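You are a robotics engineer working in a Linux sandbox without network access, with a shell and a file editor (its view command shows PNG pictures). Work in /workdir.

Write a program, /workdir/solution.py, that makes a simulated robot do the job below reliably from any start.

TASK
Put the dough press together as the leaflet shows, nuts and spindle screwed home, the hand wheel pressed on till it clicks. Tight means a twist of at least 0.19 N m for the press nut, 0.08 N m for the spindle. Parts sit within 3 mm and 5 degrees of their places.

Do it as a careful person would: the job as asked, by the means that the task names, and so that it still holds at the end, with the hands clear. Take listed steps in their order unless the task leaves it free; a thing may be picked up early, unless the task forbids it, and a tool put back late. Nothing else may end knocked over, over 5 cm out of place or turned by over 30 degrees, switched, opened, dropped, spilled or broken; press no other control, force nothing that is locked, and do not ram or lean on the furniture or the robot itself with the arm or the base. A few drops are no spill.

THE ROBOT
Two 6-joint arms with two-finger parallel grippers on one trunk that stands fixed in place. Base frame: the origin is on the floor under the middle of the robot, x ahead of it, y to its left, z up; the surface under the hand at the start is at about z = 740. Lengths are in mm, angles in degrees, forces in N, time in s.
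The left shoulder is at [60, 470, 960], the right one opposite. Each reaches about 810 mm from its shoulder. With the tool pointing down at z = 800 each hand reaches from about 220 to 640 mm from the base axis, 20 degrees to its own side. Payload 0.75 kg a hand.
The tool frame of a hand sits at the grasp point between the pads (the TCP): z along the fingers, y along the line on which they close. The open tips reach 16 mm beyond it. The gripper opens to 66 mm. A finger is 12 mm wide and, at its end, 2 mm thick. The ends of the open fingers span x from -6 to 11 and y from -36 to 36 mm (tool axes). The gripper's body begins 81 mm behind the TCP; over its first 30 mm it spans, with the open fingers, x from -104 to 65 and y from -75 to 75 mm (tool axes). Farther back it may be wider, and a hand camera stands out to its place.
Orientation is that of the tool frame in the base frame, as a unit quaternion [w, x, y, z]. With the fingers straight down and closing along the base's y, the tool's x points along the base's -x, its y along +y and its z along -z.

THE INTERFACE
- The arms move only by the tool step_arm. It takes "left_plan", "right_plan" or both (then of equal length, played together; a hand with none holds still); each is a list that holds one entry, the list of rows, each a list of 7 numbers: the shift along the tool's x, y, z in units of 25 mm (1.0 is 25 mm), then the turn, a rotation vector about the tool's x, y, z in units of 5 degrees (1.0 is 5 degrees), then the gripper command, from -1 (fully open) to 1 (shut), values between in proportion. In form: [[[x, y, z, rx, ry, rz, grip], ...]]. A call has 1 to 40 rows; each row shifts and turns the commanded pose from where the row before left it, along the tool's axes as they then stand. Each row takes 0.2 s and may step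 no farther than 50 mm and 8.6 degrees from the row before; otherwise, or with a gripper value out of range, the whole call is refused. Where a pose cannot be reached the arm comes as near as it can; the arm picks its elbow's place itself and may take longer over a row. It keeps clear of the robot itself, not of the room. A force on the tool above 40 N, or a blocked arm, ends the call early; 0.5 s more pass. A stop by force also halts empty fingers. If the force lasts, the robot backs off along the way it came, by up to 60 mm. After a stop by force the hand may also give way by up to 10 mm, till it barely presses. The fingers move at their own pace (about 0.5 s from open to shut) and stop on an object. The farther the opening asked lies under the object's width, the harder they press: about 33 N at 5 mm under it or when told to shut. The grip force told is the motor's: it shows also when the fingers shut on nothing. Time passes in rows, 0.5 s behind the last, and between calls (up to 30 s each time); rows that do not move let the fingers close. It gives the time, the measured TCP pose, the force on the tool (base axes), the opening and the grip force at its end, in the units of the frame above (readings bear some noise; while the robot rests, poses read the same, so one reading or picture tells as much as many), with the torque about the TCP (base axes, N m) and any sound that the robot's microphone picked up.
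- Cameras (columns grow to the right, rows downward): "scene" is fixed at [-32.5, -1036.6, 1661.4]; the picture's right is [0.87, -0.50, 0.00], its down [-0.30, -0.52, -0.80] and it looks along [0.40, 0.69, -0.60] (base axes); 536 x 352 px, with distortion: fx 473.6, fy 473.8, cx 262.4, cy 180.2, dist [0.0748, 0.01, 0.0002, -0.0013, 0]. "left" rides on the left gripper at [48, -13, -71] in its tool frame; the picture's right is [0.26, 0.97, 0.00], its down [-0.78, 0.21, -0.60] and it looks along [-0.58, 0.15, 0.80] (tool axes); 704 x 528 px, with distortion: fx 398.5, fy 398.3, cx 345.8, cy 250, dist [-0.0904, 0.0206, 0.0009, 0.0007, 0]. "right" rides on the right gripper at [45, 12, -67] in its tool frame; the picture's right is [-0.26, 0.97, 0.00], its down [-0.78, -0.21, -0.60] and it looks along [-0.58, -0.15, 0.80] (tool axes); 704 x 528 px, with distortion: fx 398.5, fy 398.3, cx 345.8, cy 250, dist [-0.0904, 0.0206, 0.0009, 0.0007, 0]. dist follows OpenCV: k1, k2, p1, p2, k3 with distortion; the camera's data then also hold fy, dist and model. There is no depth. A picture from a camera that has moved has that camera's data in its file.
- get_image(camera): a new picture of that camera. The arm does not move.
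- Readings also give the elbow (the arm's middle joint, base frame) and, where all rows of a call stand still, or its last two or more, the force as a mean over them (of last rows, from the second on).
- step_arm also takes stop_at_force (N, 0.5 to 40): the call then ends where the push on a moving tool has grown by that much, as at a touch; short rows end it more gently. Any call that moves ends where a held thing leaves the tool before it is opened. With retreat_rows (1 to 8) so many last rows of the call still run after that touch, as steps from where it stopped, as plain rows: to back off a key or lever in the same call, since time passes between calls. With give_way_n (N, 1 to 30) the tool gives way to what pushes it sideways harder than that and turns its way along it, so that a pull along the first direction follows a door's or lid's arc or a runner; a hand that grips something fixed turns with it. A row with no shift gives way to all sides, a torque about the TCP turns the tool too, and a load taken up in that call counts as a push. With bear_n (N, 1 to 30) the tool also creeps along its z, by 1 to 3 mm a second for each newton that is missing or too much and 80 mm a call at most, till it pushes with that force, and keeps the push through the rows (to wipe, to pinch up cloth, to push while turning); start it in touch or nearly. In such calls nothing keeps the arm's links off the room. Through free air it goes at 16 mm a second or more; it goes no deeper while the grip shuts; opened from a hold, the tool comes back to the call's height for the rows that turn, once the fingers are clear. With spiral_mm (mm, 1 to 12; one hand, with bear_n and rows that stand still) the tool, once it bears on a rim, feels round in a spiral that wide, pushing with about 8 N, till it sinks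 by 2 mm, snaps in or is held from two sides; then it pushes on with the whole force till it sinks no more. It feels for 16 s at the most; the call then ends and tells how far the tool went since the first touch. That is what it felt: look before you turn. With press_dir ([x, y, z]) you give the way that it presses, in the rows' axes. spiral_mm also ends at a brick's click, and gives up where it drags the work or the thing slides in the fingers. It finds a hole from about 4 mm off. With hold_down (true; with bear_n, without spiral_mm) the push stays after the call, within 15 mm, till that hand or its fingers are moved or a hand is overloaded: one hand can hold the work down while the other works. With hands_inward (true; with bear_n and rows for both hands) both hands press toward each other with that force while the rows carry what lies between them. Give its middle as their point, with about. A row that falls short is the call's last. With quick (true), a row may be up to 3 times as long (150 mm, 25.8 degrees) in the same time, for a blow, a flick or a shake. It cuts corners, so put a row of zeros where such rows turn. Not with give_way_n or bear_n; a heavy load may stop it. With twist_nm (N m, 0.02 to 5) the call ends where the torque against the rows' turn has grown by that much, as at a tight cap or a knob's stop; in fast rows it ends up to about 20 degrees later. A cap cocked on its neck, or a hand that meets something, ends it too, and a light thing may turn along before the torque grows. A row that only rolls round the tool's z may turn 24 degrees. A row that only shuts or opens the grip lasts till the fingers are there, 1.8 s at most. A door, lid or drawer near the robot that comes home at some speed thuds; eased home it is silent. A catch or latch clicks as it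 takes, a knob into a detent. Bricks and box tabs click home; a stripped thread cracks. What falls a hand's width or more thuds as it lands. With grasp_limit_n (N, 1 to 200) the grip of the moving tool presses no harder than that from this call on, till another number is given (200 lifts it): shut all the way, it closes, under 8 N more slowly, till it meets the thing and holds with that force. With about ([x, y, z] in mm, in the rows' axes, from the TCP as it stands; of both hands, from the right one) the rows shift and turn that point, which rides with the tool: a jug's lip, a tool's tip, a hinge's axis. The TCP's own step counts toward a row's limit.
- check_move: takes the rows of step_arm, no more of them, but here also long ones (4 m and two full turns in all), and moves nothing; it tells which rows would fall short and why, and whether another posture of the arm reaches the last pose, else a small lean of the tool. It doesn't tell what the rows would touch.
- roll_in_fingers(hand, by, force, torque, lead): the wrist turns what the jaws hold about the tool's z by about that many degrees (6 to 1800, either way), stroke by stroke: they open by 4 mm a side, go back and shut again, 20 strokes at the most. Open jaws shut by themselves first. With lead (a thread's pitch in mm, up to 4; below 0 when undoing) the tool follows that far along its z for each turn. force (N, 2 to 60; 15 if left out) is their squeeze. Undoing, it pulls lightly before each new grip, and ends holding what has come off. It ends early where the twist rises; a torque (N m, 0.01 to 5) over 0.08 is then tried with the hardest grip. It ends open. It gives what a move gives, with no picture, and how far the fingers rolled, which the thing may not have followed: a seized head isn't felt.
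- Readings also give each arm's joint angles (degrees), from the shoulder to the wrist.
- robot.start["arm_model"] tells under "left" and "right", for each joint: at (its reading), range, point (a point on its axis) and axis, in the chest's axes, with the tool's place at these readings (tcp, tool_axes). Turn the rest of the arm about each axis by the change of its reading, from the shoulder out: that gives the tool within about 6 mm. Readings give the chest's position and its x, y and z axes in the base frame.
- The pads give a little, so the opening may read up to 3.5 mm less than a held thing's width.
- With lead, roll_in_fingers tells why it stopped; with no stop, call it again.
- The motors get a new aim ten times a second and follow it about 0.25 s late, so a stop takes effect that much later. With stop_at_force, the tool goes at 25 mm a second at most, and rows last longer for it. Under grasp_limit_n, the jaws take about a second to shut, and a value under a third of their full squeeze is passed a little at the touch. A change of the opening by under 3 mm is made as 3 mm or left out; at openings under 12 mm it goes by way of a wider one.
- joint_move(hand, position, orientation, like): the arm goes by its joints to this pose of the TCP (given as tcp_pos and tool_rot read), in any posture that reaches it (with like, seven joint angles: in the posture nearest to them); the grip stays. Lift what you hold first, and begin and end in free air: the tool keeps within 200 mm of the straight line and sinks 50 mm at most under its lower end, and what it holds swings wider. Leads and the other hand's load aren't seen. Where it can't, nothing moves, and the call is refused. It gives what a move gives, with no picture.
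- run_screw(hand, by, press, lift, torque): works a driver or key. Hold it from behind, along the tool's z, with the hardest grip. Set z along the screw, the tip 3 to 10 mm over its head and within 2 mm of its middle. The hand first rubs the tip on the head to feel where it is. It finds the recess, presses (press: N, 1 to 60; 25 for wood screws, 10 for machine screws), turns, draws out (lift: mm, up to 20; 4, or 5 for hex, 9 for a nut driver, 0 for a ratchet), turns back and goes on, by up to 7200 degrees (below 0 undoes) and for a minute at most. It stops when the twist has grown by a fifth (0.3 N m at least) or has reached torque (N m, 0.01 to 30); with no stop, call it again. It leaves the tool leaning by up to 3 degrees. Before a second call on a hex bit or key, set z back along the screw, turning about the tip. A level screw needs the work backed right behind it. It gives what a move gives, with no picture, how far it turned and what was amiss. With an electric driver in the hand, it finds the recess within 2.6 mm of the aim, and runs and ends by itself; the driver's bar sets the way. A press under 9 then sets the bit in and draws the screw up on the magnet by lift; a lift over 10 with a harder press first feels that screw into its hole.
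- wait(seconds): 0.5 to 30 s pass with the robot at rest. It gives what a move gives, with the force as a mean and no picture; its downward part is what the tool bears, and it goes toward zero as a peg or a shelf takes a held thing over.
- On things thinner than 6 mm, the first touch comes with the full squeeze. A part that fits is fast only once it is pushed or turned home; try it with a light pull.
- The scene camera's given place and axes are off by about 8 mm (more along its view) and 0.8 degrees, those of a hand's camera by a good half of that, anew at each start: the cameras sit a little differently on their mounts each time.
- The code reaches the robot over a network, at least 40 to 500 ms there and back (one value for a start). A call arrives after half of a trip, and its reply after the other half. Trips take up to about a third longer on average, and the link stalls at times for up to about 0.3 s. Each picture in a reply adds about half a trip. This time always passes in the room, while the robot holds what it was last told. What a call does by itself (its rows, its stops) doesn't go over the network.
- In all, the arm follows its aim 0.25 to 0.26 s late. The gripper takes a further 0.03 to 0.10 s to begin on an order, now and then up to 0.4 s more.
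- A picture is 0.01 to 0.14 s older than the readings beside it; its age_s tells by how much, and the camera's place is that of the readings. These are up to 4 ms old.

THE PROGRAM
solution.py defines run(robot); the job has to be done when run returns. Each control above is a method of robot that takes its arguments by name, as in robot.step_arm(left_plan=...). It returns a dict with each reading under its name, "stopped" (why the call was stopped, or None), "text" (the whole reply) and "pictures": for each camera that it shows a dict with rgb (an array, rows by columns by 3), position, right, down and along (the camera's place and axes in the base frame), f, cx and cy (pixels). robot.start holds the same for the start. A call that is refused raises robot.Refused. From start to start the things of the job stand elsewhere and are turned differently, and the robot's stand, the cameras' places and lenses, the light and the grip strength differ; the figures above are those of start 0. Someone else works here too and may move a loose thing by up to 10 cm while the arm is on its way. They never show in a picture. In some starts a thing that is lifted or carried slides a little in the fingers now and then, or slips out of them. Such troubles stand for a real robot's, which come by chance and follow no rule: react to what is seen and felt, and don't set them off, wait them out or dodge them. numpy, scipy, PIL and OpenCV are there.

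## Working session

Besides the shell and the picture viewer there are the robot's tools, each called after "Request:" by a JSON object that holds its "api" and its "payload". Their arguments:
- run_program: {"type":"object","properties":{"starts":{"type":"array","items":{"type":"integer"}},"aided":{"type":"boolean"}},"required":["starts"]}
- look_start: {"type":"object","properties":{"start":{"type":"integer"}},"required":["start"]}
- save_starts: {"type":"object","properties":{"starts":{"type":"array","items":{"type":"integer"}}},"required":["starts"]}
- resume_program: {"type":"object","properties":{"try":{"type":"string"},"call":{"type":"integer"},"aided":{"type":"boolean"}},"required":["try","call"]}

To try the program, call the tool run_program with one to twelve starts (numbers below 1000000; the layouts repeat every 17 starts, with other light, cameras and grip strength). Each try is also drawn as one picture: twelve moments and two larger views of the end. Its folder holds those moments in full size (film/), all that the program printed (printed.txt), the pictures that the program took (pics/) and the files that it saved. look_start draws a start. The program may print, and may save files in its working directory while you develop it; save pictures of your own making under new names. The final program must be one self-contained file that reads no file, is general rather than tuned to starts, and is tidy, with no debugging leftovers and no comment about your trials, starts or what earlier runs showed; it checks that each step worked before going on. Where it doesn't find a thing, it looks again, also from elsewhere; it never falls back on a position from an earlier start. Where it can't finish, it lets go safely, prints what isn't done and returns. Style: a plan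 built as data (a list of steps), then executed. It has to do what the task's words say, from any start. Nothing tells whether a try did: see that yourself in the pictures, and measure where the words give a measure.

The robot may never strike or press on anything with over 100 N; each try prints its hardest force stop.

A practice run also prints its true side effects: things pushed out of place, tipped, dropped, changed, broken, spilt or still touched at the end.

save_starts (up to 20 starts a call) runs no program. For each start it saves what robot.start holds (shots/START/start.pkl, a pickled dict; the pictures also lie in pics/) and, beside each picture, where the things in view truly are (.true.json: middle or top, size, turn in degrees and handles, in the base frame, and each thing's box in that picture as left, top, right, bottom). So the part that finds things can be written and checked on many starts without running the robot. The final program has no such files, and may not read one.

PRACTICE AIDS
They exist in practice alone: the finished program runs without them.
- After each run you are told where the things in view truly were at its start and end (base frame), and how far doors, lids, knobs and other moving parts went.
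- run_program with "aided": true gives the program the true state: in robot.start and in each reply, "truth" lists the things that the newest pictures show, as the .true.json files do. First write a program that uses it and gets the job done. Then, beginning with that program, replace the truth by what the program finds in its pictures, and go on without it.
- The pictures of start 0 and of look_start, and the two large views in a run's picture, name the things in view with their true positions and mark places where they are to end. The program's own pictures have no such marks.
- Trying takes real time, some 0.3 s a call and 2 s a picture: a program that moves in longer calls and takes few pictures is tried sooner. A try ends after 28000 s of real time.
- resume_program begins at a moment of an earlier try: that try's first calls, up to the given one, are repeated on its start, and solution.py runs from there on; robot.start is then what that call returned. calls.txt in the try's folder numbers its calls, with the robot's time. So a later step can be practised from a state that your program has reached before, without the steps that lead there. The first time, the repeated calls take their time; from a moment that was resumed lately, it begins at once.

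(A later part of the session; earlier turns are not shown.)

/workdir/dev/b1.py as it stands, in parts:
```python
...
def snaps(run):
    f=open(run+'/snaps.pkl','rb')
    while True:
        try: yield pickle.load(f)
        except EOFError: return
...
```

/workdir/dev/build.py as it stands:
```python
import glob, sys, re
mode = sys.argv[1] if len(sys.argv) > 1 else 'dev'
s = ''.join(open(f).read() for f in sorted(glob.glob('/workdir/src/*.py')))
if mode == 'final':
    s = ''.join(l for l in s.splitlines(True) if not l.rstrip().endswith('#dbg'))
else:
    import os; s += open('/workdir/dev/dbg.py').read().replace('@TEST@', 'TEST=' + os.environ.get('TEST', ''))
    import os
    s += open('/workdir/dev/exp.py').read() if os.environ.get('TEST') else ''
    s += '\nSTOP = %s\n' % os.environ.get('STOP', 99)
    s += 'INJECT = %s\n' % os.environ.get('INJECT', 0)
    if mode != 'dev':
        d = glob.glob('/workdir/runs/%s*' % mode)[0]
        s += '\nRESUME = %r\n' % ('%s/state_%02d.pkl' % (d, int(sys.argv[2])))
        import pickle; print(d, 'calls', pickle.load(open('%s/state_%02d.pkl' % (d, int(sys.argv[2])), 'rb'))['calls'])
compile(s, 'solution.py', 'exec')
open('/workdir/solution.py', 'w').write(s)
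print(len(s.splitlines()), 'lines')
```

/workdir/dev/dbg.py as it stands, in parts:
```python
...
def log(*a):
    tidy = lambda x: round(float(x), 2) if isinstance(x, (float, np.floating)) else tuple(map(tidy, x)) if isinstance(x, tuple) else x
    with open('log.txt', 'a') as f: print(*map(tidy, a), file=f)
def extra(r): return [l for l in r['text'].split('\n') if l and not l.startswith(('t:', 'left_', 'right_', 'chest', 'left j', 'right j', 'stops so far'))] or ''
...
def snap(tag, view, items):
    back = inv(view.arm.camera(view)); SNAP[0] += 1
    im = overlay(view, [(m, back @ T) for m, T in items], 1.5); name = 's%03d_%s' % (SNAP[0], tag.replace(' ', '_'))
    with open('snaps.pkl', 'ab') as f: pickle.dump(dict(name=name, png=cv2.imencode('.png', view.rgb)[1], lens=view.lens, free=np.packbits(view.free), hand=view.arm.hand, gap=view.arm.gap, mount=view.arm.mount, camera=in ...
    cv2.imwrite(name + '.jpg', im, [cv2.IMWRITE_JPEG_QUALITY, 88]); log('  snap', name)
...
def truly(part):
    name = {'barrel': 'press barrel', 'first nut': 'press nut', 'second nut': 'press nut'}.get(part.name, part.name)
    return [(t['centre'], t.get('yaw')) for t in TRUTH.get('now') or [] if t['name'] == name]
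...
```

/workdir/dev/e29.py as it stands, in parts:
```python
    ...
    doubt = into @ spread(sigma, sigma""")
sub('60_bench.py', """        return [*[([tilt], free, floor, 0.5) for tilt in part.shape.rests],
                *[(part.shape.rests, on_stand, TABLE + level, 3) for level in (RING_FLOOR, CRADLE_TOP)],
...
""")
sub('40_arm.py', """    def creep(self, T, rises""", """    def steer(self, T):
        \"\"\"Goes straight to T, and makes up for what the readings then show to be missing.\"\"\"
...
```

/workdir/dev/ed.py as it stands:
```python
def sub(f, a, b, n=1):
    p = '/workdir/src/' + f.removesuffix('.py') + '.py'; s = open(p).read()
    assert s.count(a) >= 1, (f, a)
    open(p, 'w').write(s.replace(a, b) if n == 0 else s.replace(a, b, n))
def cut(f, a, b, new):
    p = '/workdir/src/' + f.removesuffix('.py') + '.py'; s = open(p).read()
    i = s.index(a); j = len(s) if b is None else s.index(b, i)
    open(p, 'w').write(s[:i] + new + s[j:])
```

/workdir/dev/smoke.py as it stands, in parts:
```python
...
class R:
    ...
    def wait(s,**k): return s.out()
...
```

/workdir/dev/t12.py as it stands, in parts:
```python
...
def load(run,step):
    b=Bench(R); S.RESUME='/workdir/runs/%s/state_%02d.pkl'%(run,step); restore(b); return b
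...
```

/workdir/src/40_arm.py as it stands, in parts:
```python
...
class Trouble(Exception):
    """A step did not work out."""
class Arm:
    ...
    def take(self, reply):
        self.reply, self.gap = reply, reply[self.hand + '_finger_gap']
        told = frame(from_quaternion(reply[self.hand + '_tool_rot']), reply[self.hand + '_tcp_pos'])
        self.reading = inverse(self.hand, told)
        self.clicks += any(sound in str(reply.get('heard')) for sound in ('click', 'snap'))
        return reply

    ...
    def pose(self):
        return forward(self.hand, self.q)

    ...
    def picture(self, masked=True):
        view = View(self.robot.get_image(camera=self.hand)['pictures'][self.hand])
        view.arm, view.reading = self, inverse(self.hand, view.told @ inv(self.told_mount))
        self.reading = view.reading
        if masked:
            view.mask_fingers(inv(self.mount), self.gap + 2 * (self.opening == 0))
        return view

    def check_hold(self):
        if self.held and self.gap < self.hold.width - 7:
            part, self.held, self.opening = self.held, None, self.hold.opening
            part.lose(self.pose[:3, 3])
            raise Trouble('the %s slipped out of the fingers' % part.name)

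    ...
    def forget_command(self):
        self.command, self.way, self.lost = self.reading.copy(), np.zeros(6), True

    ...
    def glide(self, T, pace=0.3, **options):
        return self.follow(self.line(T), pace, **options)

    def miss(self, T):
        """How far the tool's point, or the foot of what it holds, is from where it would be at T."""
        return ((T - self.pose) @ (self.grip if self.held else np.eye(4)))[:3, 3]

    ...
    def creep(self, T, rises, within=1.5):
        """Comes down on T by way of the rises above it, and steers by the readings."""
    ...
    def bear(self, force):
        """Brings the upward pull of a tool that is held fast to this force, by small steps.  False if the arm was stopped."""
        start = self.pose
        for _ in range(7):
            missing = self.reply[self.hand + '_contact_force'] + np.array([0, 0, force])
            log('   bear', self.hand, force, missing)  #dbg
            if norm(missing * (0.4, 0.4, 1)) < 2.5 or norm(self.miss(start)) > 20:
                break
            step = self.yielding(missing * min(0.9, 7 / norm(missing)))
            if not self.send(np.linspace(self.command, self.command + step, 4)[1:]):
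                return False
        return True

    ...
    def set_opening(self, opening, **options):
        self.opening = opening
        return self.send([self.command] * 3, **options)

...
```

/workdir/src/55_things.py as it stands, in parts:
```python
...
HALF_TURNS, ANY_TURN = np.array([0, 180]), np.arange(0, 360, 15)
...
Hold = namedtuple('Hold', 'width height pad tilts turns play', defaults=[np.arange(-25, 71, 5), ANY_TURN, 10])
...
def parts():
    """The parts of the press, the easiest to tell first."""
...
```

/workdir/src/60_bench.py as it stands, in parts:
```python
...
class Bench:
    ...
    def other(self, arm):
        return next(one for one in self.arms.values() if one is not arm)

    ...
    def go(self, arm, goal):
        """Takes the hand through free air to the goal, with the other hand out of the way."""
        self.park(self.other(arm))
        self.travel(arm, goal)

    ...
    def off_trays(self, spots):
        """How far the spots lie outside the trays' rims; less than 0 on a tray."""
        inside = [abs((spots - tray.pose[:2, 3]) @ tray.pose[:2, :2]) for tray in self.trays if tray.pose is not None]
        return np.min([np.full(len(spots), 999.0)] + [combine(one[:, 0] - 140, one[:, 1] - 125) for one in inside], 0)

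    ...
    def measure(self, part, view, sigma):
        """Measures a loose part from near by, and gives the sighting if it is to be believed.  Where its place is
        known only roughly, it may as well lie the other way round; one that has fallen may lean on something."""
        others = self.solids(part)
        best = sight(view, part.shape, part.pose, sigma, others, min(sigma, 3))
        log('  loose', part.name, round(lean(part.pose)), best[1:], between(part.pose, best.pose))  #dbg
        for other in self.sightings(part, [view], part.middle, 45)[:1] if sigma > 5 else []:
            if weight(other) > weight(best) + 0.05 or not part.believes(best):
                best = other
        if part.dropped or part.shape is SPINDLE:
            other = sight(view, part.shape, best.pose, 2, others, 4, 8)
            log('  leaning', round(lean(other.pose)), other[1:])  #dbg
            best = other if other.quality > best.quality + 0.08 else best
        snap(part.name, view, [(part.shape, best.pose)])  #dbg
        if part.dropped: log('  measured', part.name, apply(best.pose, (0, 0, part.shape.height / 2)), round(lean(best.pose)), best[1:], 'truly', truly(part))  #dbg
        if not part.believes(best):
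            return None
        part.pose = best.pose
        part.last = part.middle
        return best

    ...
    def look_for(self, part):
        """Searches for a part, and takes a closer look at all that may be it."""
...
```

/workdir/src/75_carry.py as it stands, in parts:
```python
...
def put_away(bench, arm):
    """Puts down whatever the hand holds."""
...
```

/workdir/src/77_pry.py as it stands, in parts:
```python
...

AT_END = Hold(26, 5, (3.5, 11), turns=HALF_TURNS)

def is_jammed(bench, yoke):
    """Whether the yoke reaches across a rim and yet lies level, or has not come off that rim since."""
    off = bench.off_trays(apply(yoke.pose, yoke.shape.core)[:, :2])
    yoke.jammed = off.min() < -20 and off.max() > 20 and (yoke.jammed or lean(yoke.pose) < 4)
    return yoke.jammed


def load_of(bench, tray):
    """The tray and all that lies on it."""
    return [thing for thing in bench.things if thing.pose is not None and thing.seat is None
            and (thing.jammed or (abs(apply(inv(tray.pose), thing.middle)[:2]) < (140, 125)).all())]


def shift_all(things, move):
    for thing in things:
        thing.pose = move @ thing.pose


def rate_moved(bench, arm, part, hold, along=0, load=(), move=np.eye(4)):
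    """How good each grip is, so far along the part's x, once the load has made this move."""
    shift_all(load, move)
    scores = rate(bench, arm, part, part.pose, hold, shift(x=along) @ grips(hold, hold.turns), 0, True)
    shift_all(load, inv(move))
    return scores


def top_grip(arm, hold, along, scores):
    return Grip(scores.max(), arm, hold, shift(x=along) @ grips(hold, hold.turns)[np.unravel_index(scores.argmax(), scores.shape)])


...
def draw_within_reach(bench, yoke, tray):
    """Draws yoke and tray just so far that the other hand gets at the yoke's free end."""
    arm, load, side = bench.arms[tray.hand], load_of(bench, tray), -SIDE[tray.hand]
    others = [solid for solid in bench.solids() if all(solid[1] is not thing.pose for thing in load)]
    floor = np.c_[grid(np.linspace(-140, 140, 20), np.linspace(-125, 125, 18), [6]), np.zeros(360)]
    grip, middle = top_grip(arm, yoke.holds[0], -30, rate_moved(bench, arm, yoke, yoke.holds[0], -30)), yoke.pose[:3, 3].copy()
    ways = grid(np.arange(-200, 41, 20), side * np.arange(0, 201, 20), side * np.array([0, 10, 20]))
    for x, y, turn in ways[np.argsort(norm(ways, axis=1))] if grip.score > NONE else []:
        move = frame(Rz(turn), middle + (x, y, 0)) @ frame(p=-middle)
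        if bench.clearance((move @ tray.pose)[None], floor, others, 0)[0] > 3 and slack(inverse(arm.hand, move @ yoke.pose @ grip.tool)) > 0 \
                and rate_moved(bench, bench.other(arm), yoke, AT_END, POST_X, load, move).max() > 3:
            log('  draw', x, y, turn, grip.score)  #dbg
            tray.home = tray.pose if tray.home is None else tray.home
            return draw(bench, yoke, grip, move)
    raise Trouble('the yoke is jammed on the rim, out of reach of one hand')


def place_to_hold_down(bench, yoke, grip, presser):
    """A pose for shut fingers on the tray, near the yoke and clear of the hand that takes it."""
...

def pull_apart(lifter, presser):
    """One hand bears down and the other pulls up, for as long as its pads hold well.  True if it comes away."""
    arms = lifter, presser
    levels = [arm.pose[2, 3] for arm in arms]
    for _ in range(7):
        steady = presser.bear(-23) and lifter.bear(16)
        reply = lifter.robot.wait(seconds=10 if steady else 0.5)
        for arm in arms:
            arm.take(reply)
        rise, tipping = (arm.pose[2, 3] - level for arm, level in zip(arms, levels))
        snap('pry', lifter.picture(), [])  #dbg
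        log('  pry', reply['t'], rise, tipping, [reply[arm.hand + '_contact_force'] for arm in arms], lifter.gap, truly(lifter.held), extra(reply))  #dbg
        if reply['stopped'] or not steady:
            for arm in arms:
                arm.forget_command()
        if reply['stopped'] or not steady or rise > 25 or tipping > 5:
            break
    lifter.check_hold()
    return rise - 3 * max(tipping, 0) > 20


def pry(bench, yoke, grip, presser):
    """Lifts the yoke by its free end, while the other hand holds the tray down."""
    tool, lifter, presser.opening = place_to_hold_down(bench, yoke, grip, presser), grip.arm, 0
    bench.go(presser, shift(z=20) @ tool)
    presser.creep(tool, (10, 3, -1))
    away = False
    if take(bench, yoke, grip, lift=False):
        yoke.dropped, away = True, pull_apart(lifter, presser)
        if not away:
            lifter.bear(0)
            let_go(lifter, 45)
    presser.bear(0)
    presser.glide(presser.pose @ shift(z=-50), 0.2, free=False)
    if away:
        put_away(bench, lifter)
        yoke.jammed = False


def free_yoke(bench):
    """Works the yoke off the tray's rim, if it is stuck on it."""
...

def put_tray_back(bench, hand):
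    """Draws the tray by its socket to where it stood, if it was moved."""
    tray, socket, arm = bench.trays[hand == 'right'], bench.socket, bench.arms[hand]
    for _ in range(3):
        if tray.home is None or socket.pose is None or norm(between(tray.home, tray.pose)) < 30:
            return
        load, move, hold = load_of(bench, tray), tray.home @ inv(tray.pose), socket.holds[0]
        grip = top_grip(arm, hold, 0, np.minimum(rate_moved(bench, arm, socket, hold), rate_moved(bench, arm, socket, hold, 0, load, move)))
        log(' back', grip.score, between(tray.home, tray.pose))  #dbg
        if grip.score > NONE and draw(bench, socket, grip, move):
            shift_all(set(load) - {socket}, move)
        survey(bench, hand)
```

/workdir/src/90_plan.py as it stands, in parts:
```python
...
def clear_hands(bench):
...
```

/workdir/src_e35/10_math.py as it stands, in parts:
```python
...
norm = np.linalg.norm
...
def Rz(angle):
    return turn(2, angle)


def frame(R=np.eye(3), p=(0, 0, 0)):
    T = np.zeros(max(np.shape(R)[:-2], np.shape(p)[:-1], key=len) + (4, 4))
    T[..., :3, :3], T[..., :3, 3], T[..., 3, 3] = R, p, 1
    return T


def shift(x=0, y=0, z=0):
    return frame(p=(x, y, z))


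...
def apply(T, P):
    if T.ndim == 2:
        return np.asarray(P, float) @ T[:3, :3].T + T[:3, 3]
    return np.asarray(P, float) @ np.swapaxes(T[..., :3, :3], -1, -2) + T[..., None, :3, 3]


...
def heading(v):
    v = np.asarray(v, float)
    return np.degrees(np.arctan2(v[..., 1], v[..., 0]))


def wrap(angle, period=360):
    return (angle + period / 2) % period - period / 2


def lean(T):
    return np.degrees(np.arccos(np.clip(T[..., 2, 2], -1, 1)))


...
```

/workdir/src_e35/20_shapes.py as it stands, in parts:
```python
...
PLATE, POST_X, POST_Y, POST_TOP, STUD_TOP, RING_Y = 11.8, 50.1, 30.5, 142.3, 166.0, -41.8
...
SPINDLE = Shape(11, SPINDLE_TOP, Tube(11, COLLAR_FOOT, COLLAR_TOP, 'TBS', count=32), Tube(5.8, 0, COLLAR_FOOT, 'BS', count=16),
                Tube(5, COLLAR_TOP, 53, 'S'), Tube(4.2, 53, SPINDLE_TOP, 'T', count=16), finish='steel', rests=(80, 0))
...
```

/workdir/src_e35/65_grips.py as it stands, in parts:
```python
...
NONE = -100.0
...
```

View /tmp/a.png

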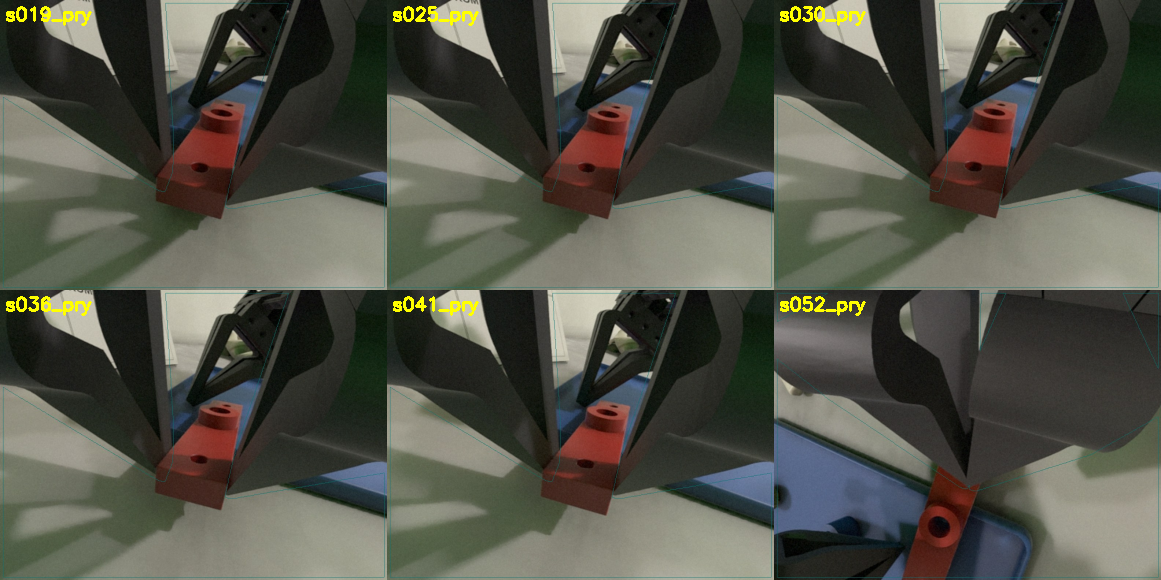

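```bash
cd /workdir; grep "  held\|TROUBLE\|=== " runs/026_start64/log.txt | cut -c1-120 | head -60; cat > dev/t34.py <<'EOF'
import sys,pickle; sys.path.insert(0,'/workdir')
run=sys.argv[1]
import os; os.chdir('/tmp')
import solution as S
from solution import *
f=open('/workdir/runs/%s/snaps.pkl'%run,'rb'); snaps=[]
while True:
    try: snaps.append(pickle.load(f))
    except EOFError: break
print(snaps[0].keys())
EOF
python dev/t34.py 036_start64; grep -ln "snaps.pkl" dev/*.py | head; sed -n 1,40p src/30_view.py
```

```text
=== STEP 0 check the hand cameras t 0.0 cpu 0.35 calls 0
=== STEP 1 look over the left side t 28.4 cpu 1.61 calls 20
=== STEP 2 look over the right side t 60.8 cpu 6.91 calls 40
=== STEP 3 slide the stand within reach t 94.2 cpu 16.25 calls 59
=== STEP 4 look over the right side again t 241.7 cpu 22.64 calls 128
=== STEP 5 look over the left side again t 271.1 cpu 30.97 calls 146
=== STEP 6 lay the noodle die in the cradle t 308.6 cpu 34.77 calls 165
  held noodle die 0.71 178.0 [ 0.73 -0.16  0.02 -0.26 -0.81 -0.01]
  held noodle die 0.74 178.0 [-0.05 -0.09 -0.23 -0.16  0.26  0.01]
  held noodle die 0.72 178.0 [-0.08  0.03  0.07  0.03  0.19  0.01]
  held noodle die 0.71 178.0 [-0.08  0.06  0.21 -0.03 -0.11 -0.  ]
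=== STEP 7 lay the ribbon die in its ring t 349.7 cpu 36.55 calls 187
  held ribbon die 0.75 176.0 [-0.07  0.18  0.11  0.02  0.01  0.01]
  held ribbon die 0.76 176.0 [-0.15 -0.7  -0.1   0.05 -0.15  0.03]
  held ribbon die 0.72 176.0 [ 0.04 -0.04  0.02 -0.05 -0.1  -0.  ]
  held ribbon die 0.76 174.0 [ 0.04 -0.11  0.18 -0.01  0.05 -0.  ]
TROUBLE the ribbon die is not at its place
  held ribbon die 0.74 176.0 [-0.07 -0.19  0.18  0.25 -0.15  0.01]
  held ribbon die 0.74 176.0 [-0.04  0.08 -0.05  0.09 -0.06  0.  ]
  held ribbon die 0.75 176.0 [ 0.05 -0.06  0.07 -0.11 -0.13 -0.  ]
  held ribbon die 0.75 176.0 [ 0.01 -0.12  0.14 -0.23  0.03 -0.  ]
=== STEP 8 set the barrel on the die t 446.8 cpu 42.77 calls 242
  held barrel 0.77 133.47 [ 0.54 -0.24  0.2  -0.07  0.01  0.01]
  held barrel 0.69 145.55 [ 0.72 -0.01 -6.3   0.08 -0.31 -0.01]
  held barrel 0.73 144.55 [ 0.1  -0.01 -0.2   0.03  0.02 -0.  ]
  held barrel 0.75 142.87 [-0.49  0.17 -0.13  0.22  0.78 -0.  ]
=== STEP 9 put the piston in the barrel t 486.3 cpu 44.48 calls 264
  held piston 0.81 95.23 [-0.27 -0.15 -0.42 -0.13 -0.18 -0.02]
  held piston 0.74 95.21 [ 0.16 -0.04 -0.49  0.08  0.05  0.  ]
  held piston 0.75 96.23 [-0.01  0.   -0.27 -0.    0.08  0.  ]
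  held piston 0.73 96.04 [ 0.16 -0.09 -0.14 -0.12 -0.12  0.  ]
=== STEP 10 put the yoke on the studs t 530.7 cpu 46.72 calls 290
  held yoke 0.82 205.89 [ 0.13 -1.02 -0.16 -2.6  -0.67  0.21]
TROUBLE the yoke slipped out of the fingers
  held yoke 0.81 193.0 [ 0.54 -0.48 -0.41 -2.54 -2.36  1.25]
TROUBLE the yoke slipped out of the fingers
  held yoke 0.86 203.0 [ 0.06 -1.31  0.09 -4.31 -0.06  0.49]
TROUBLE the yoke slipped out of the fingers
  held yoke 0.88 206.0 [ 0.13 -1.58 -0.24 -4.7  -0.63  0.14]
  held yoke 0.12 203.0 [ 0.07  1.81 -2.34 -0.67 -0.09  0.03]
  held yoke 0.17 214.5 [ 0.14  3.86 -5.67  7.41 -2.07 -4.81]
  held yoke 0.12 209.0 [-0.1   3.61 -3.28 -0.07 -0.33 -0.29]
  held yoke 0.16 214.59 [ 0.04  5.23 -4.2   7.76 -1.12 -2.72]
TROUBLE the yoke slipped out of the fingers
=== STEP 8 set the barrel on the die t 768.4 cpu 86.16 calls 413
  held barrel 0.8 138.02 [-0.62  0.22  0.38 -0.21  0.66  0.  ]
  held barrel 0.68 137.96 [ 0.01  0.04  0.05 -0.07 -0.06 -0.  ]
  held barrel 0.69 137.99 [ 0.02 -0.   -0.01  0.02  0.03  0.  ]
  held barrel 0.14 135.57 [-0.38  0.84 -0.22  1.13  0.57  0.01]
  held barrel 0.18 114.16 [  3.53  -5.78   8.19 -13.01  -7.2   -0.09]
=== STEP 9 put the piston in the barrel t 1019.6 cpu 157.02 calls 511
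TROUBLE the piston is nowhere to be seen
TROUBLE the right arm is held up
TROUBLE the right arm is held up
TROUBLE the right arm is held up
TROUBLE the right arm is held up
=== STEP 15 end t 2584.2 cpu 988.15 calls 908
dev/b1.py
dev/dbg.py
dev/t34.py


# ---------------------------------------------------------------- pictures

Edges = namedtuple('Edges', 'points pixels normals weights')
Match = namedtuple('Match', 'pose quality seen information')


def sample(image, pixels):
    where = pixels.reshape(len(pixels), -1, 2).astype(np.float32)
    found = cv2.remap(image, where, None, cv2.INTER_LINEAR, borderMode=cv2.BORDER_REPLICATE)
    return found.reshape(*pixels.shape[:-1], -1)


def ramp(x, zero, one):
    return np.clip((x - zero) / (one - zero), 0, 1)


class View:
    """One picture with its lens.  Poses that go in and out of its methods are in the camera's frame."""

    def __init__(self, picture):
        self.rgb = np.ascontiguousarray(picture['rgb'])
        self.lens = [float(k) for k in (picture['f'], picture.get('fy', picture['f']), picture['cx'], picture['cy'],
                                        *picture.get('dist', np.zeros(5)))]
        u, _, v = np.linalg.svd(np.c_[picture['right'], picture['down'], picture['along']])
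        self.told = frame(u @ v, picture['position'])
        self.tone = cv2.GaussianBlur(np.log(self.rgb.astype(np.float32) + 20), (0, 0), 0.7)
        self.white = max(np.percentile(self.rgb[::4, ::4, 1], 90), 60)
        self.free = np.zeros(self.rgb.shape[:2], bool)
        self.free[5:-5, 5:-5] = True

    def project(self, P):
        depth = np.maximum(P[..., 2], 1e-3)
        x, y = P[..., 0] / depth, P[..., 1] / depth
        fx, fy, cx, cy, k1, k2, p1, p2, k3 = self.lens
        r2 = np.minimum(x * x + y * y, 3)
        gain = 1 + r2 * (k1 + r2 * (k2 + r2 * k3)) + 2 * (p1 * y + p2 * x)
        return np.stack([(x * gain + p2 * r2) * fx + cx, (y * gain + p1 * r2) * fy + cy], -1)
Traceback (most recent call last):
  File "/workdir/dev/t34.py", line 6, in <module>
    f=open('/workdir/runs/%s/snaps.pkl'%run,'rb'); snaps=[]
FileNotFoundError: [Errno 2] No such file or directory: '/workdir/runs/<function run at 0x7f193f576200>/snaps.pkl'
```

```bash
cd /workdir/dev; python - <<'EOF'
from ed import *
sub('77_pry.py', "AT_END = Hold(26, 5, (3.5, 11), turns=HALF_TURNS)", "AT_END = [Hold(26, 5, (3.5, depth), turns=HALF_TURNS) for depth in (11, 8, 5, 2)]")
sub('77_pry.py', "yoke, AT_END, POST_X, load, move)", "yoke, AT_END[0], POST_X, load, move)")
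cut('77_pry.py', "def pull_apart(", "def put_tray_back(", '''def pull_apart(lifter, presser):
    """One hand bears down and the other pulls up, for a minute or so.  True if it comes away."""
    arms = lifter, presser
    levels = [arm.pose[2, 3] for arm in arms]
    for _ in range(9):
        steady = presser.bear(-24) and lifter.bear(17)
        reply = lifter.robot.wait(seconds=10 if steady else 0.5)
        for arm in arms:
            arm.take(reply)
            if reply['stopped'] or not steady:
                arm.forget_command()
        rise, tipping = (arm.pose[2, 3] - level for arm, level in zip(arms, levels))
        snap('pry', lifter.picture(), [])  #dbg
        log('  pry', reply['t'], rise, tipping, [reply[arm.hand + '_contact_force'] for arm in arms], lifter.gap, truly(lifter.held), extra(reply))  #dbg
        lifter.check_hold()
        if reply['stopped'] or not steady or rise > 25 or tipping > 5:
            break
    return rise - 3 * max(tipping, 0) > 20


def pry(bench, yoke, grip, presser):
    """Lifts the yoke by its free end, while the other hand holds the tray down."""
    tool, lifter, presser.opening, away = place_to_hold_down(bench, yoke, grip, presser), grip.arm, 0, False
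    bench.go(presser, shift(z=20) @ tool)
    presser.creep(tool, (10, 3, -1))
    if take(bench, yoke, grip, lift=False):
        above = shift(z=45) @ lifter.pose
        with suppress(Trouble):
            away = pull_apart(lifter, presser)
        if not away:
            lifter.held, yoke.dropped = None, False
            lifter.bear(0)
            lifter.set_opening(grip.hold.opening)
            lifter.glide(above, 0.15, free=False)
    presser.bear(0)
    presser.glide(presser.pose @ shift(z=-50), 0.2, free=False)
    if away:
        put_away(bench, lifter)
        yoke.jammed = False


def free_yoke(bench):
    """Works the yoke off the tray's rim, if it is stuck on it."""
    yoke = bench.parts['yoke']
    tray, near = bench.trays[yoke.hand == 'right'], bench.arms[yoke.hand]
    far = bench.other(near)
    if near.held or far.held:
        clear_hands(bench)
    for _ in range(12):
        if yoke.pose is None:
            bench.look_for(yoke)
        if tray.pose is None or not is_jammed(bench, yoke):
            return
        if bench.off_trays(apply(yoke.pose, [(POST_X, 0, 0)])[:, :2])[0] < 0:
            yoke.pose = yoke.pose @ frame(Rz(180))
        start, load = yoke.pose, set(load_of(bench, tray)) - {yoke}
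        found = [top_grip(far, hold, POST_X, rate_moved(bench, far, yoke, hold, POST_X)) for hold in AT_END]
        found = [grip for grip in found if grip.score > NONE]
        log(' free', [grip.score for grip in found], yoke.pose[:3, 3], lean(yoke.pose), yoke.pose[2, :2])  #dbg
        if found:
            pry(bench, yoke, found[-1], near)
        else:
            draw_within_reach(bench, yoke, tray)
        if yoke.jammed:
            yoke.pose = start if yoke.pose is None else yoke.pose
            if not bench.measure(yoke, (far if found else near).picture(), 6):
                bench.look_for(yoke)
            turn = wrap(heading(yoke.pose[:2, 0]) - heading(start[:2, 0]), 180)
            shift_all(load, frame(Rz(turn), (*yoke.pose[:2, 3], 0)) @ frame(p=(*-start[:2, 3], 0)))
    raise Trouble('the yoke does not come off the rim')


''')
sub('60_bench.py', "if part.dropped or part.shape is SPINDLE:", "if part.dropped or part.jammed or part.shape is SPINDLE:")
sub('60_bench.py', "        if part.dropped: log('  measured'", "        if part.dropped or part.jammed: log('  measured'")
sub('40_arm.py', """            log('   bear', self.hand, force, missing)  #dbg
            if norm(missing * (0.4, 0.4, 1)) < 2.5 or norm(self.miss(start)) > 20:""", """            log('   bear', self.hand, force, missing)  #dbg
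            missing[:2] -= np.clip(missing[:2], -6, 6)
            if norm(missing) < 2.5 or norm(self.miss(start)) > 20:""")
EOF
cd ..; STOP=13 python dev/build.py; python dev/smoke.py
```

```text
2434 lines
unused: ['sys']
unused methods: []
Trying to check the hand cameras: the left camera does not show the fingers
Not done: check the hand cameras; look over the left side; look over the right side; slide the stand within reach; look over the right side again; look over the left side again; lay the noodle die in the cradle; lay the ribbon die in its ring; set the barrel on the die; put the piston in the barrel; free the yoke if it is stuck; put its tray back; put the yoke on the studs; screw the first nut home; screw the second nut home; screw the spindle home; press the hand wheel on
```

```bash
cd /workdir; python dev/build.py
```

```text
2434 lines
```

Request:
{"api": "run_program", "payload": {"starts": [13,30,47,64], "aided": true}}

```text
start 13: the program ran to its end; ended at 2103 s after 1005 calls; force stops 6, the hardest at 40 N; side effects: none; picture: runs/037_start13/film.png
truly, at the start (base frame, mm): press stand middle [411.0, -28.0, 823.0], turned -68.0 degrees; ribbon die middle [450.0, 304.0, 752.0], turned 111.0 degrees; noodle die middle [488.0, 188.0, 752.0], turned -1.0 degrees; press barrel middle [596.0, 271.0, 773.0], turned -29.0 degrees; piston middle [396.0, 203.0, 776.0], turned 40.0 degrees; yoke middle [605.0, -167.0, 755.0], turned -92.0 degrees; press nut middle [412.0, -229.0, 751.0], turned -53.0 degrees; press nut middle [271.0, -241.0, 747.0], turned -91.0 degrees; spindle middle [524.0, -380.0, 754.0], turned 145.0 degrees; hand wheel middle [505.0, -303.0, 752.0], turned 113.0 degrees; barrel tray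 middle [509.0, 231.0, 747.0], turned -89.0 degrees; yoke tray middle [516.0, -280.0, 752.0], turned -92.0 degrees
truly, at the end (base frame, mm): press stand middle [288.0, 31.0, 823.0], turned 165.0 degrees; ribbon die middle [298.0, 71.0, 762.0], turned -15.0 degrees; noodle die middle [281.0, 2.0, 803.0], turned 51.0 degrees; press barrel middle [281.0, 2.0, 835.0], turned -57.0 degrees; piston middle [281.0, 1.0, 843.0], turned 12.0 degrees; yoke middle [281.0, 2.0, 892.0], turned -15.0 degrees; press nut middle [232.0, 15.0, 901.0], turned -25.0 degrees; press nut middle [191.0, -47.0, 747.0], turned -28.0 degrees; spindle middle [526.0, -392.0, 754.0], turned -134.0 degrees; hand wheel middle [491.0, -353.0, 752.0], turned 118.0 degrees; teal t-shirt middle [466.0, 545.0, 775.0], its own corners (two of the hem, then the upper outer ends) [[532.0, 541.0, 741.0], [474.0, 540.0, 741.0], [432.0, 639.0, 741.0], [521.0, 467.0, 746.0]], the middle of its top edge [379.0, 546.0, 748.0], 19% lying open; blue tea towel middle [490.0, -627.0, 761.0], its own corners [[480.0, -572.0, 741.0], [561.0, -721.0, 741.0], [509.0, -717.0, 757.0], [394.0, -517.0, 741.0]], 23% lying open; yoke tray middle [517.0, -289.0, 752.0], turned -89.0 degrees; barrel tray middle [515.0, 230.0, 747.0], turned -88.0 degrees; orange dish cloth middle [235.0, -721.0, 752.0], its own corners [[193.0, -702.0, 741.0], [155.0, -744.0, 740.0], [328.0, -819.0, 741.0], [309.0, -644.0, 741.0]], 46% lying open
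Trying to lay the noodle die in the cradle: the noodle die slipped out of the fingers
Trying to free the yoke if it is stuck: the yoke does not come off the rim
Trying to screw the second nut home: the second nut slipped out of the fingers
Trying to screw the second nut home: no hand can get at the second nut
Trying to screw the second nut home: the right arm is held up
Trying to screw the second nut home: the right arm is held up
Trying to screw the second nut home: the right arm is held up
Not done: screw the second nut home; screw the spindle home; press the hand wheel on

start 30: the program ran to its end; ended at 6771 s after 2238 calls; force stops 20, the hardest at 54 N; side effects: none; picture: runs/037_start30/film.png
truly, at the start (base frame, mm): press stand middle [411.0, -28.0, 823.0], turned -68.0 degrees; ribbon die middle [450.0, 304.0, 752.0], turned 111.0 degrees; noodle die middle [488.0, 188.0, 752.0], turned -1.0 degrees; press barrel middle [595.0, 271.0, 773.0], turned -29.0 degrees; piston middle [396.0, 203.0, 776.0], turned 41.0 degrees; yoke middle [605.0, -167.0, 755.0], turned -92.0 degrees; press nut middle [412.0, -229.0, 751.0], turned -53.0 degrees; press nut middle [271.0, -241.0, 747.0], turned -91.0 degrees; spindle middle [524.0, -380.0, 754.0], turned 145.0 degrees; hand wheel middle [505.0, -303.0, 752.0], turned 113.0 degrees; yoke tray middle [516.0, -280.0, 752.0], turned -92.0 degrees; barrel tray middle [509.0, 231.0, 747.0], turned -89.0 degrees
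truly, at the end (base frame, mm): press stand middle [292.0, 5.0, 823.0], turned -163.0 degrees; ribbon die middle [280.0, 44.0, 762.0], turned 18.0 degrees; noodle die middle [301.0, -24.0, 803.0], turned -102.0 degrees; press barrel middle [301.0, -24.0, 835.0], turned -25.0 degrees; piston middle [301.0, -25.0, 843.0], turned 27.0 degrees; yoke middle [300.0, -24.0, 892.0], turned 17.0 degrees; press nut middle [253.0, -39.0, 901.0], turned -41.0 degrees; press nut middle [349.0, -9.0, 901.0], turned -91.0 degrees; spindle middle [173.0, 129.0, 750.0], turned -143.0 degrees; hand wheel middle [513.0, -315.0, 752.0], turned 119.0 degrees; teal t-shirt middle [464.0, 548.0, 771.0], its own corners (two of the hem, then the upper outer ends) [[532.0, 541.0, 741.0], [473.0, 541.0, 741.0], [431.0, 639.0, 741.0], [521.0, 467.0, 746.0]], the middle of its top edge [378.0, 546.0, 748.0], 19% lying open; blue tea towel middle [490.0, -626.0, 761.0], its own corners [[480.0, -572.0, 741.0], [561.0, -721.0, 741.0], [509.0, -716.0, 757.0], [394.0, -517.0, 741.0]], 23% lying open; yoke tray middle [520.0, -286.0, 752.0], turned -87.0 degrees; barrel tray middle [509.0, 232.0, 747.0], turned -89.0 degrees; orange dish cloth middle [235.0, -721.0, 752.0], its own corners [[193.0, -702.0, 741.0], [156.0, -744.0, 740.0], [329.0, -819.0, 741.0], [309.0, -644.0, 741.0]], 46% lying open
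Trying to free the yoke if it is stuck: the yoke does not come off the rim
Trying to screw the spindle home: the spindle is not at its place
Trying to screw the spindle home: the spindle cannot be taken up
Trying to screw the spindle home: the spindle cannot be taken up
Trying to screw the spindle home: the right arm is held up
Trying to screw the spindle home: the right arm is held up
Not done: screw the spindle home; press the hand wheel on

start 47: the program ran to its end; ended at 1918 s after 1032 calls; force stops 16, the hardest at 40 N; side effects: none; picture: runs/037_start47/film.png
truly, at the start (base frame, mm): press stand middle [411.0, -28.0, 823.0], turned -68.0 degrees; ribbon die middle [450.0, 304.0, 752.0], turned 111.0 degrees; noodle die middle [488.0, 188.0, 752.0], turned -1.0 degrees; press barrel middle [596.0, 271.0, 773.0], turned -29.0 degrees; piston middle [396.0, 203.0, 776.0], turned 40.0 degrees; yoke middle [605.0, -167.0, 755.0], turned -92.0 degrees; press nut middle [412.0, -229.0, 751.0], turned -53.0 degrees; press nut middle [271.0, -241.0, 747.0], turned -91.0 degrees; spindle middle [524.0, -380.0, 754.0], turned 145.0 degrees; hand wheel middle [505.0, -303.0, 752.0], turned 113.0 degrees; yoke tray middle [516.0, -280.0, 752.0], turned -92.0 degrees; barrel tray middle [509.0, 231.0, 747.0], turned -89.0 degrees
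truly, at the end (base frame, mm): press stand middle [296.0, 26.0, 823.0], turned 163.0 degrees; ribbon die middle [308.0, 66.0, 762.0], turned -18.0 degrees; noodle die middle [287.0, -3.0, 803.0], turned 45.0 degrees; press barrel middle [287.0, -3.0, 835.0], turned -58.0 degrees; piston middle [287.0, -3.0, 843.0], turned 12.0 degrees; yoke middle [536.0, -108.0, 764.0], turned -64.0 degrees; press nut middle [394.0, -258.0, 751.0], turned -24.0 degrees; press nut middle [271.0, -241.0, 747.0], turned -91.0 degrees; spindle middle [563.0, -332.0, 754.0], turned 111.0 degrees; hand wheel middle [512.0, -276.0, 752.0], turned 141.0 degrees; teal t-shirt middle [466.0, 545.0, 775.0], its own corners (two of the hem, then the upper outer ends) [[532.0, 541.0, 741.0], [474.0, 540.0, 741.0], [432.0, 639.0, 741.0], [521.0, 467.0, 746.0]], the middle of its top edge [379.0, 546.0, 748.0], 19% lying open; blue tea towel middle [490.0, -627.0, 761.0], its own corners [[480.0, -572.0, 741.0], [561.0, -721.0, 741.0], [509.0, -717.0, 757.0], [394.0, -517.0, 741.0]], 23% lying open; yoke tray middle [508.0, -251.0, 752.0], turned -64.0 degrees; barrel tray middle [520.0, 232.0, 747.0], turned -86.0 degrees; orange dish cloth middle [235.0, -721.0, 752.0], its own corners [[193.0, -702.0, 741.0], [155.0, -744.0, 740.0], [328.0, -819.0, 741.0], [309.0, -644.0, 741.0]], 46% lying open
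Trying to free the yoke if it is stuck: the yoke does not come off the rim
Trying to free the yoke if it is stuck: the yoke is jammed on the rim, out of reach of one hand
Trying to free the yoke if it is stuck: the yoke is jammed on the rim, out of reach of one hand
Trying to free the yoke if it is stuck: the yoke is jammed on the rim, out of reach of one hand
Trying to free the yoke if it is stuck: the yoke is jammed on the rim, out of reach of one hand
Not done: free the yoke if it is stuck; put its tray back; put the yoke on the studs; screw the first nut home; screw the second nut home; screw the spindle home; press the hand wheel on

start 64: the program ran to its end; ended at 4268 s after 1625 calls; force stops 1, the hardest at 40 N; side effects: none; picture: runs/037_start64/film.png
truly, at the start (base frame, mm): press stand middle [411.0, -28.0, 823.0], turned -68.0 degrees; ribbon die middle [450.0, 304.0, 752.0], turned 111.0 degrees; noodle die middle [488.0, 188.0, 752.0], turned -1.0 degrees; press barrel middle [595.0, 271.0, 773.0], turned -29.0 degrees; piston middle [396.0, 203.0, 776.0], turned 41.0 degrees; yoke middle [605.0, -167.0, 755.0], turned -92.0 degrees; press nut middle [412.0, -229.0, 751.0], turned -53.0 degrees; press nut middle [271.0, -241.0, 747.0], turned -91.0 degrees; spindle middle [524.0, -380.0, 754.0], turned 145.0 degrees; hand wheel middle [505.0, -303.0, 752.0], turned 113.0 degrees; yoke tray middle [516.0, -280.0, 752.0], turned -92.0 degrees; barrel tray middle [509.0, 231.0, 747.0], turned -89.0 degrees
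truly, at the end (base frame, mm): press stand middle [291.0, 5.0, 823.0], turned 171.0 degrees; ribbon die middle [299.0, 46.0, 762.0], turned -10.0 degrees; noodle die middle [287.0, -25.0, 803.0], turned 51.0 degrees; press barrel middle [287.0, -25.0, 835.0], turned -9.0 degrees; piston middle [288.0, -25.0, 843.0], turned 14.0 degrees; yoke middle [286.0, -24.0, 885.0], turned 170.0 degrees; press nut middle [237.0, -16.0, 902.0], turned 30.0 degrees; press nut middle [336.0, -33.0, 903.0], turned -55.0 degrees; spindle middle [286.0, -24.0, 902.0], turned 163.0 degrees; hand wheel middle [519.0, -310.0, 752.0], turned 121.0 degrees; teal t-shirt middle [465.0, 546.0, 771.0], its own corners (two of the hem, then the upper outer ends) [[532.0, 541.0, 741.0], [473.0, 541.0, 741.0], [431.0, 639.0, 741.0], [521.0, 467.0, 746.0]], the middle of its top edge [378.0, 546.0, 748.0], 19% lying open; blue tea towel middle [490.0, -626.0, 761.0], its own corners [[480.0, -572.0, 741.0], [561.0, -721.0, 741.0], [509.0, -716.0, 757.0], [394.0, -517.0, 741.0]], 23% lying open; yoke tray middle [526.0, -284.0, 752.0], turned -83.0 degrees; barrel tray middle [509.0, 231.0, 747.0], turned -89.0 degrees; orange dish cloth middle [235.0, -721.0, 752.0], its own corners [[193.0, -702.0, 741.0], [156.0, -744.0, 740.0], [329.0, -819.0, 741.0], [309.0, -644.0, 741.0]], 46% lying open
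Trying to screw the spindle home: the spindle cannot be taken up
Trying to screw the spindle home: the spindle cannot be taken up
Trying to screw the spindle home: the spindle slipped out of the fingers
Trying to screw the spindle home: the spindle does not come tight
Trying to screw the spindle home: the spindle does not come tight
Not done: screw the spindle home; press the hand wheel on
```

```bash
cd /workdir; for s in 13 30 47 64; do echo "--- $s"; grep "=== \|TROUBLE" runs/037_start$s/log.txt | cut -c1-110 | sed -n '7,60p'; done
```

```text
--- 13
=== STEP 6 lay the noodle die in the cradle t 306.8 cpu 38.92 calls 164
TROUBLE the noodle die slipped out of the fingers
=== STEP 7 lay the ribbon die in its ring t 338.4 cpu 40.64 calls 180
=== STEP 8 set the barrel on the die t 397.5 cpu 44.27 calls 213
=== STEP 9 put the piston in the barrel t 436.1 cpu 45.9 calls 235
=== STEP 10 free the yoke if it is stuck t 483.3 cpu 48.48 calls 263
TROUBLE the yoke does not come off the rim
=== STEP 11 put its tray back t 1650.3 cpu 88.09 calls 768
=== STEP 12 put the yoke on the studs t 1758.8 cpu 110.93 calls 822
=== STEP 13 screw the first nut home t 1814.9 cpu 113.09 calls 850
=== STEP 14 screw the second nut home t 2000.5 cpu 118.17 calls 949
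TROUBLE the second nut slipped out of the fingers
TROUBLE no hand can get at the second nut
TROUBLE the right arm is held up
TROUBLE the right arm is held up
TROUBLE the right arm is held up
=== STEP 17 end t 2093.9 cpu 137.95 calls 1002
--- 30
=== STEP 6 lay the noodle die in the cradle t 295.3 cpu 34.81 calls 144
=== STEP 7 lay the ribbon die in its ring t 362.3 cpu 37.15 calls 169
=== STEP 8 set the barrel on the die t 415.3 cpu 39.22 calls 195
=== STEP 9 put the piston in the barrel t 458.9 cpu 40.95 calls 217
=== STEP 10 free the yoke if it is stuck t 511.2 cpu 43.75 calls 243
TROUBLE the yoke does not come off the rim
=== STEP 11 put its tray back t 1850.2 cpu 87.73 calls 826
=== STEP 12 put the yoke on the studs t 1925.7 cpu 97.65 calls 863
=== STEP 13 screw the first nut home t 1991.0 cpu 100.19 calls 889
=== STEP 14 screw the second nut home t 2171.2 cpu 104.18 calls 974
=== STEP 15 screw the spindle home t 2376.3 cpu 108.92 calls 1075
TROUBLE the spindle is not at its place
TROUBLE the spindle cannot be taken up
TROUBLE the spindle cannot be taken up
TROUBLE the right arm is held up
TROUBLE the right arm is held up
=== STEP 17 end t 6763.5 cpu 1876.1 calls 2235
--- 47
=== STEP 6 lay the noodle die in the cradle t 287.2 cpu 36.5 calls 167
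=== STEP 7 lay the ribbon die in its ring t 326.9 cpu 38.62 calls 190
=== STEP 8 set the barrel on the die t 363.1 cpu 40.96 calls 212
=== STEP 9 put the piston in the barrel t 404.8 cpu 42.72 calls 238
=== STEP 10 free the yoke if it is stuck t 440.6 cpu 44.87 calls 261
TROUBLE the yoke does not come off the rim
TROUBLE the yoke is jammed on the rim, out of reach of one hand
TROUBLE the yoke is jammed on the rim, out of reach of one hand
TROUBLE the yoke is jammed on the rim, out of reach of one hand
TROUBLE the yoke is jammed on the rim, out of reach of one hand
=== STEP 17 end t 1910.8 cpu 105.98 calls 1031
--- 64
=== STEP 6 lay the noodle die in the cradle t 315.8 cpu 39.1 calls 168
=== STEP 7 lay the ribbon die in its ring t 361.6 cpu 41.26 calls 191
=== STEP 8 set the barrel on the die t 406.5 cpu 43.36 calls 217
=== STEP 9 put the piston in the barrel t 450.7 cpu 45.21 calls 243
=== STEP 10 free the yoke if it is stuck t 494.6 cpu 47.69 calls 267
=== STEP 11 put its tray back t 1086.0 cpu 63.27 calls 489
=== STEP 12 put the yoke on the studs t 1155.9 cpu 73.42 calls 527
=== STEP 13 screw the first nut home t 1214.2 cpu 75.79 calls 555
=== STEP 14 screw the second nut home t 1401.9 cpu 80.53 calls 656
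=== STEP 15 screw the spindle home t 1595.2 cpu 86.31 calls 767
TROUBLE the spindle cannot be taken up
TROUBLE the spindle cannot be taken up
TROUBLE the spindle slipped out of the fingers
TROUBLE the spindle does not come tight
TROUBLE the spindle does not come tight
=== STEP 17 end t 4254.3 cpu 846.88 calls 1621
```

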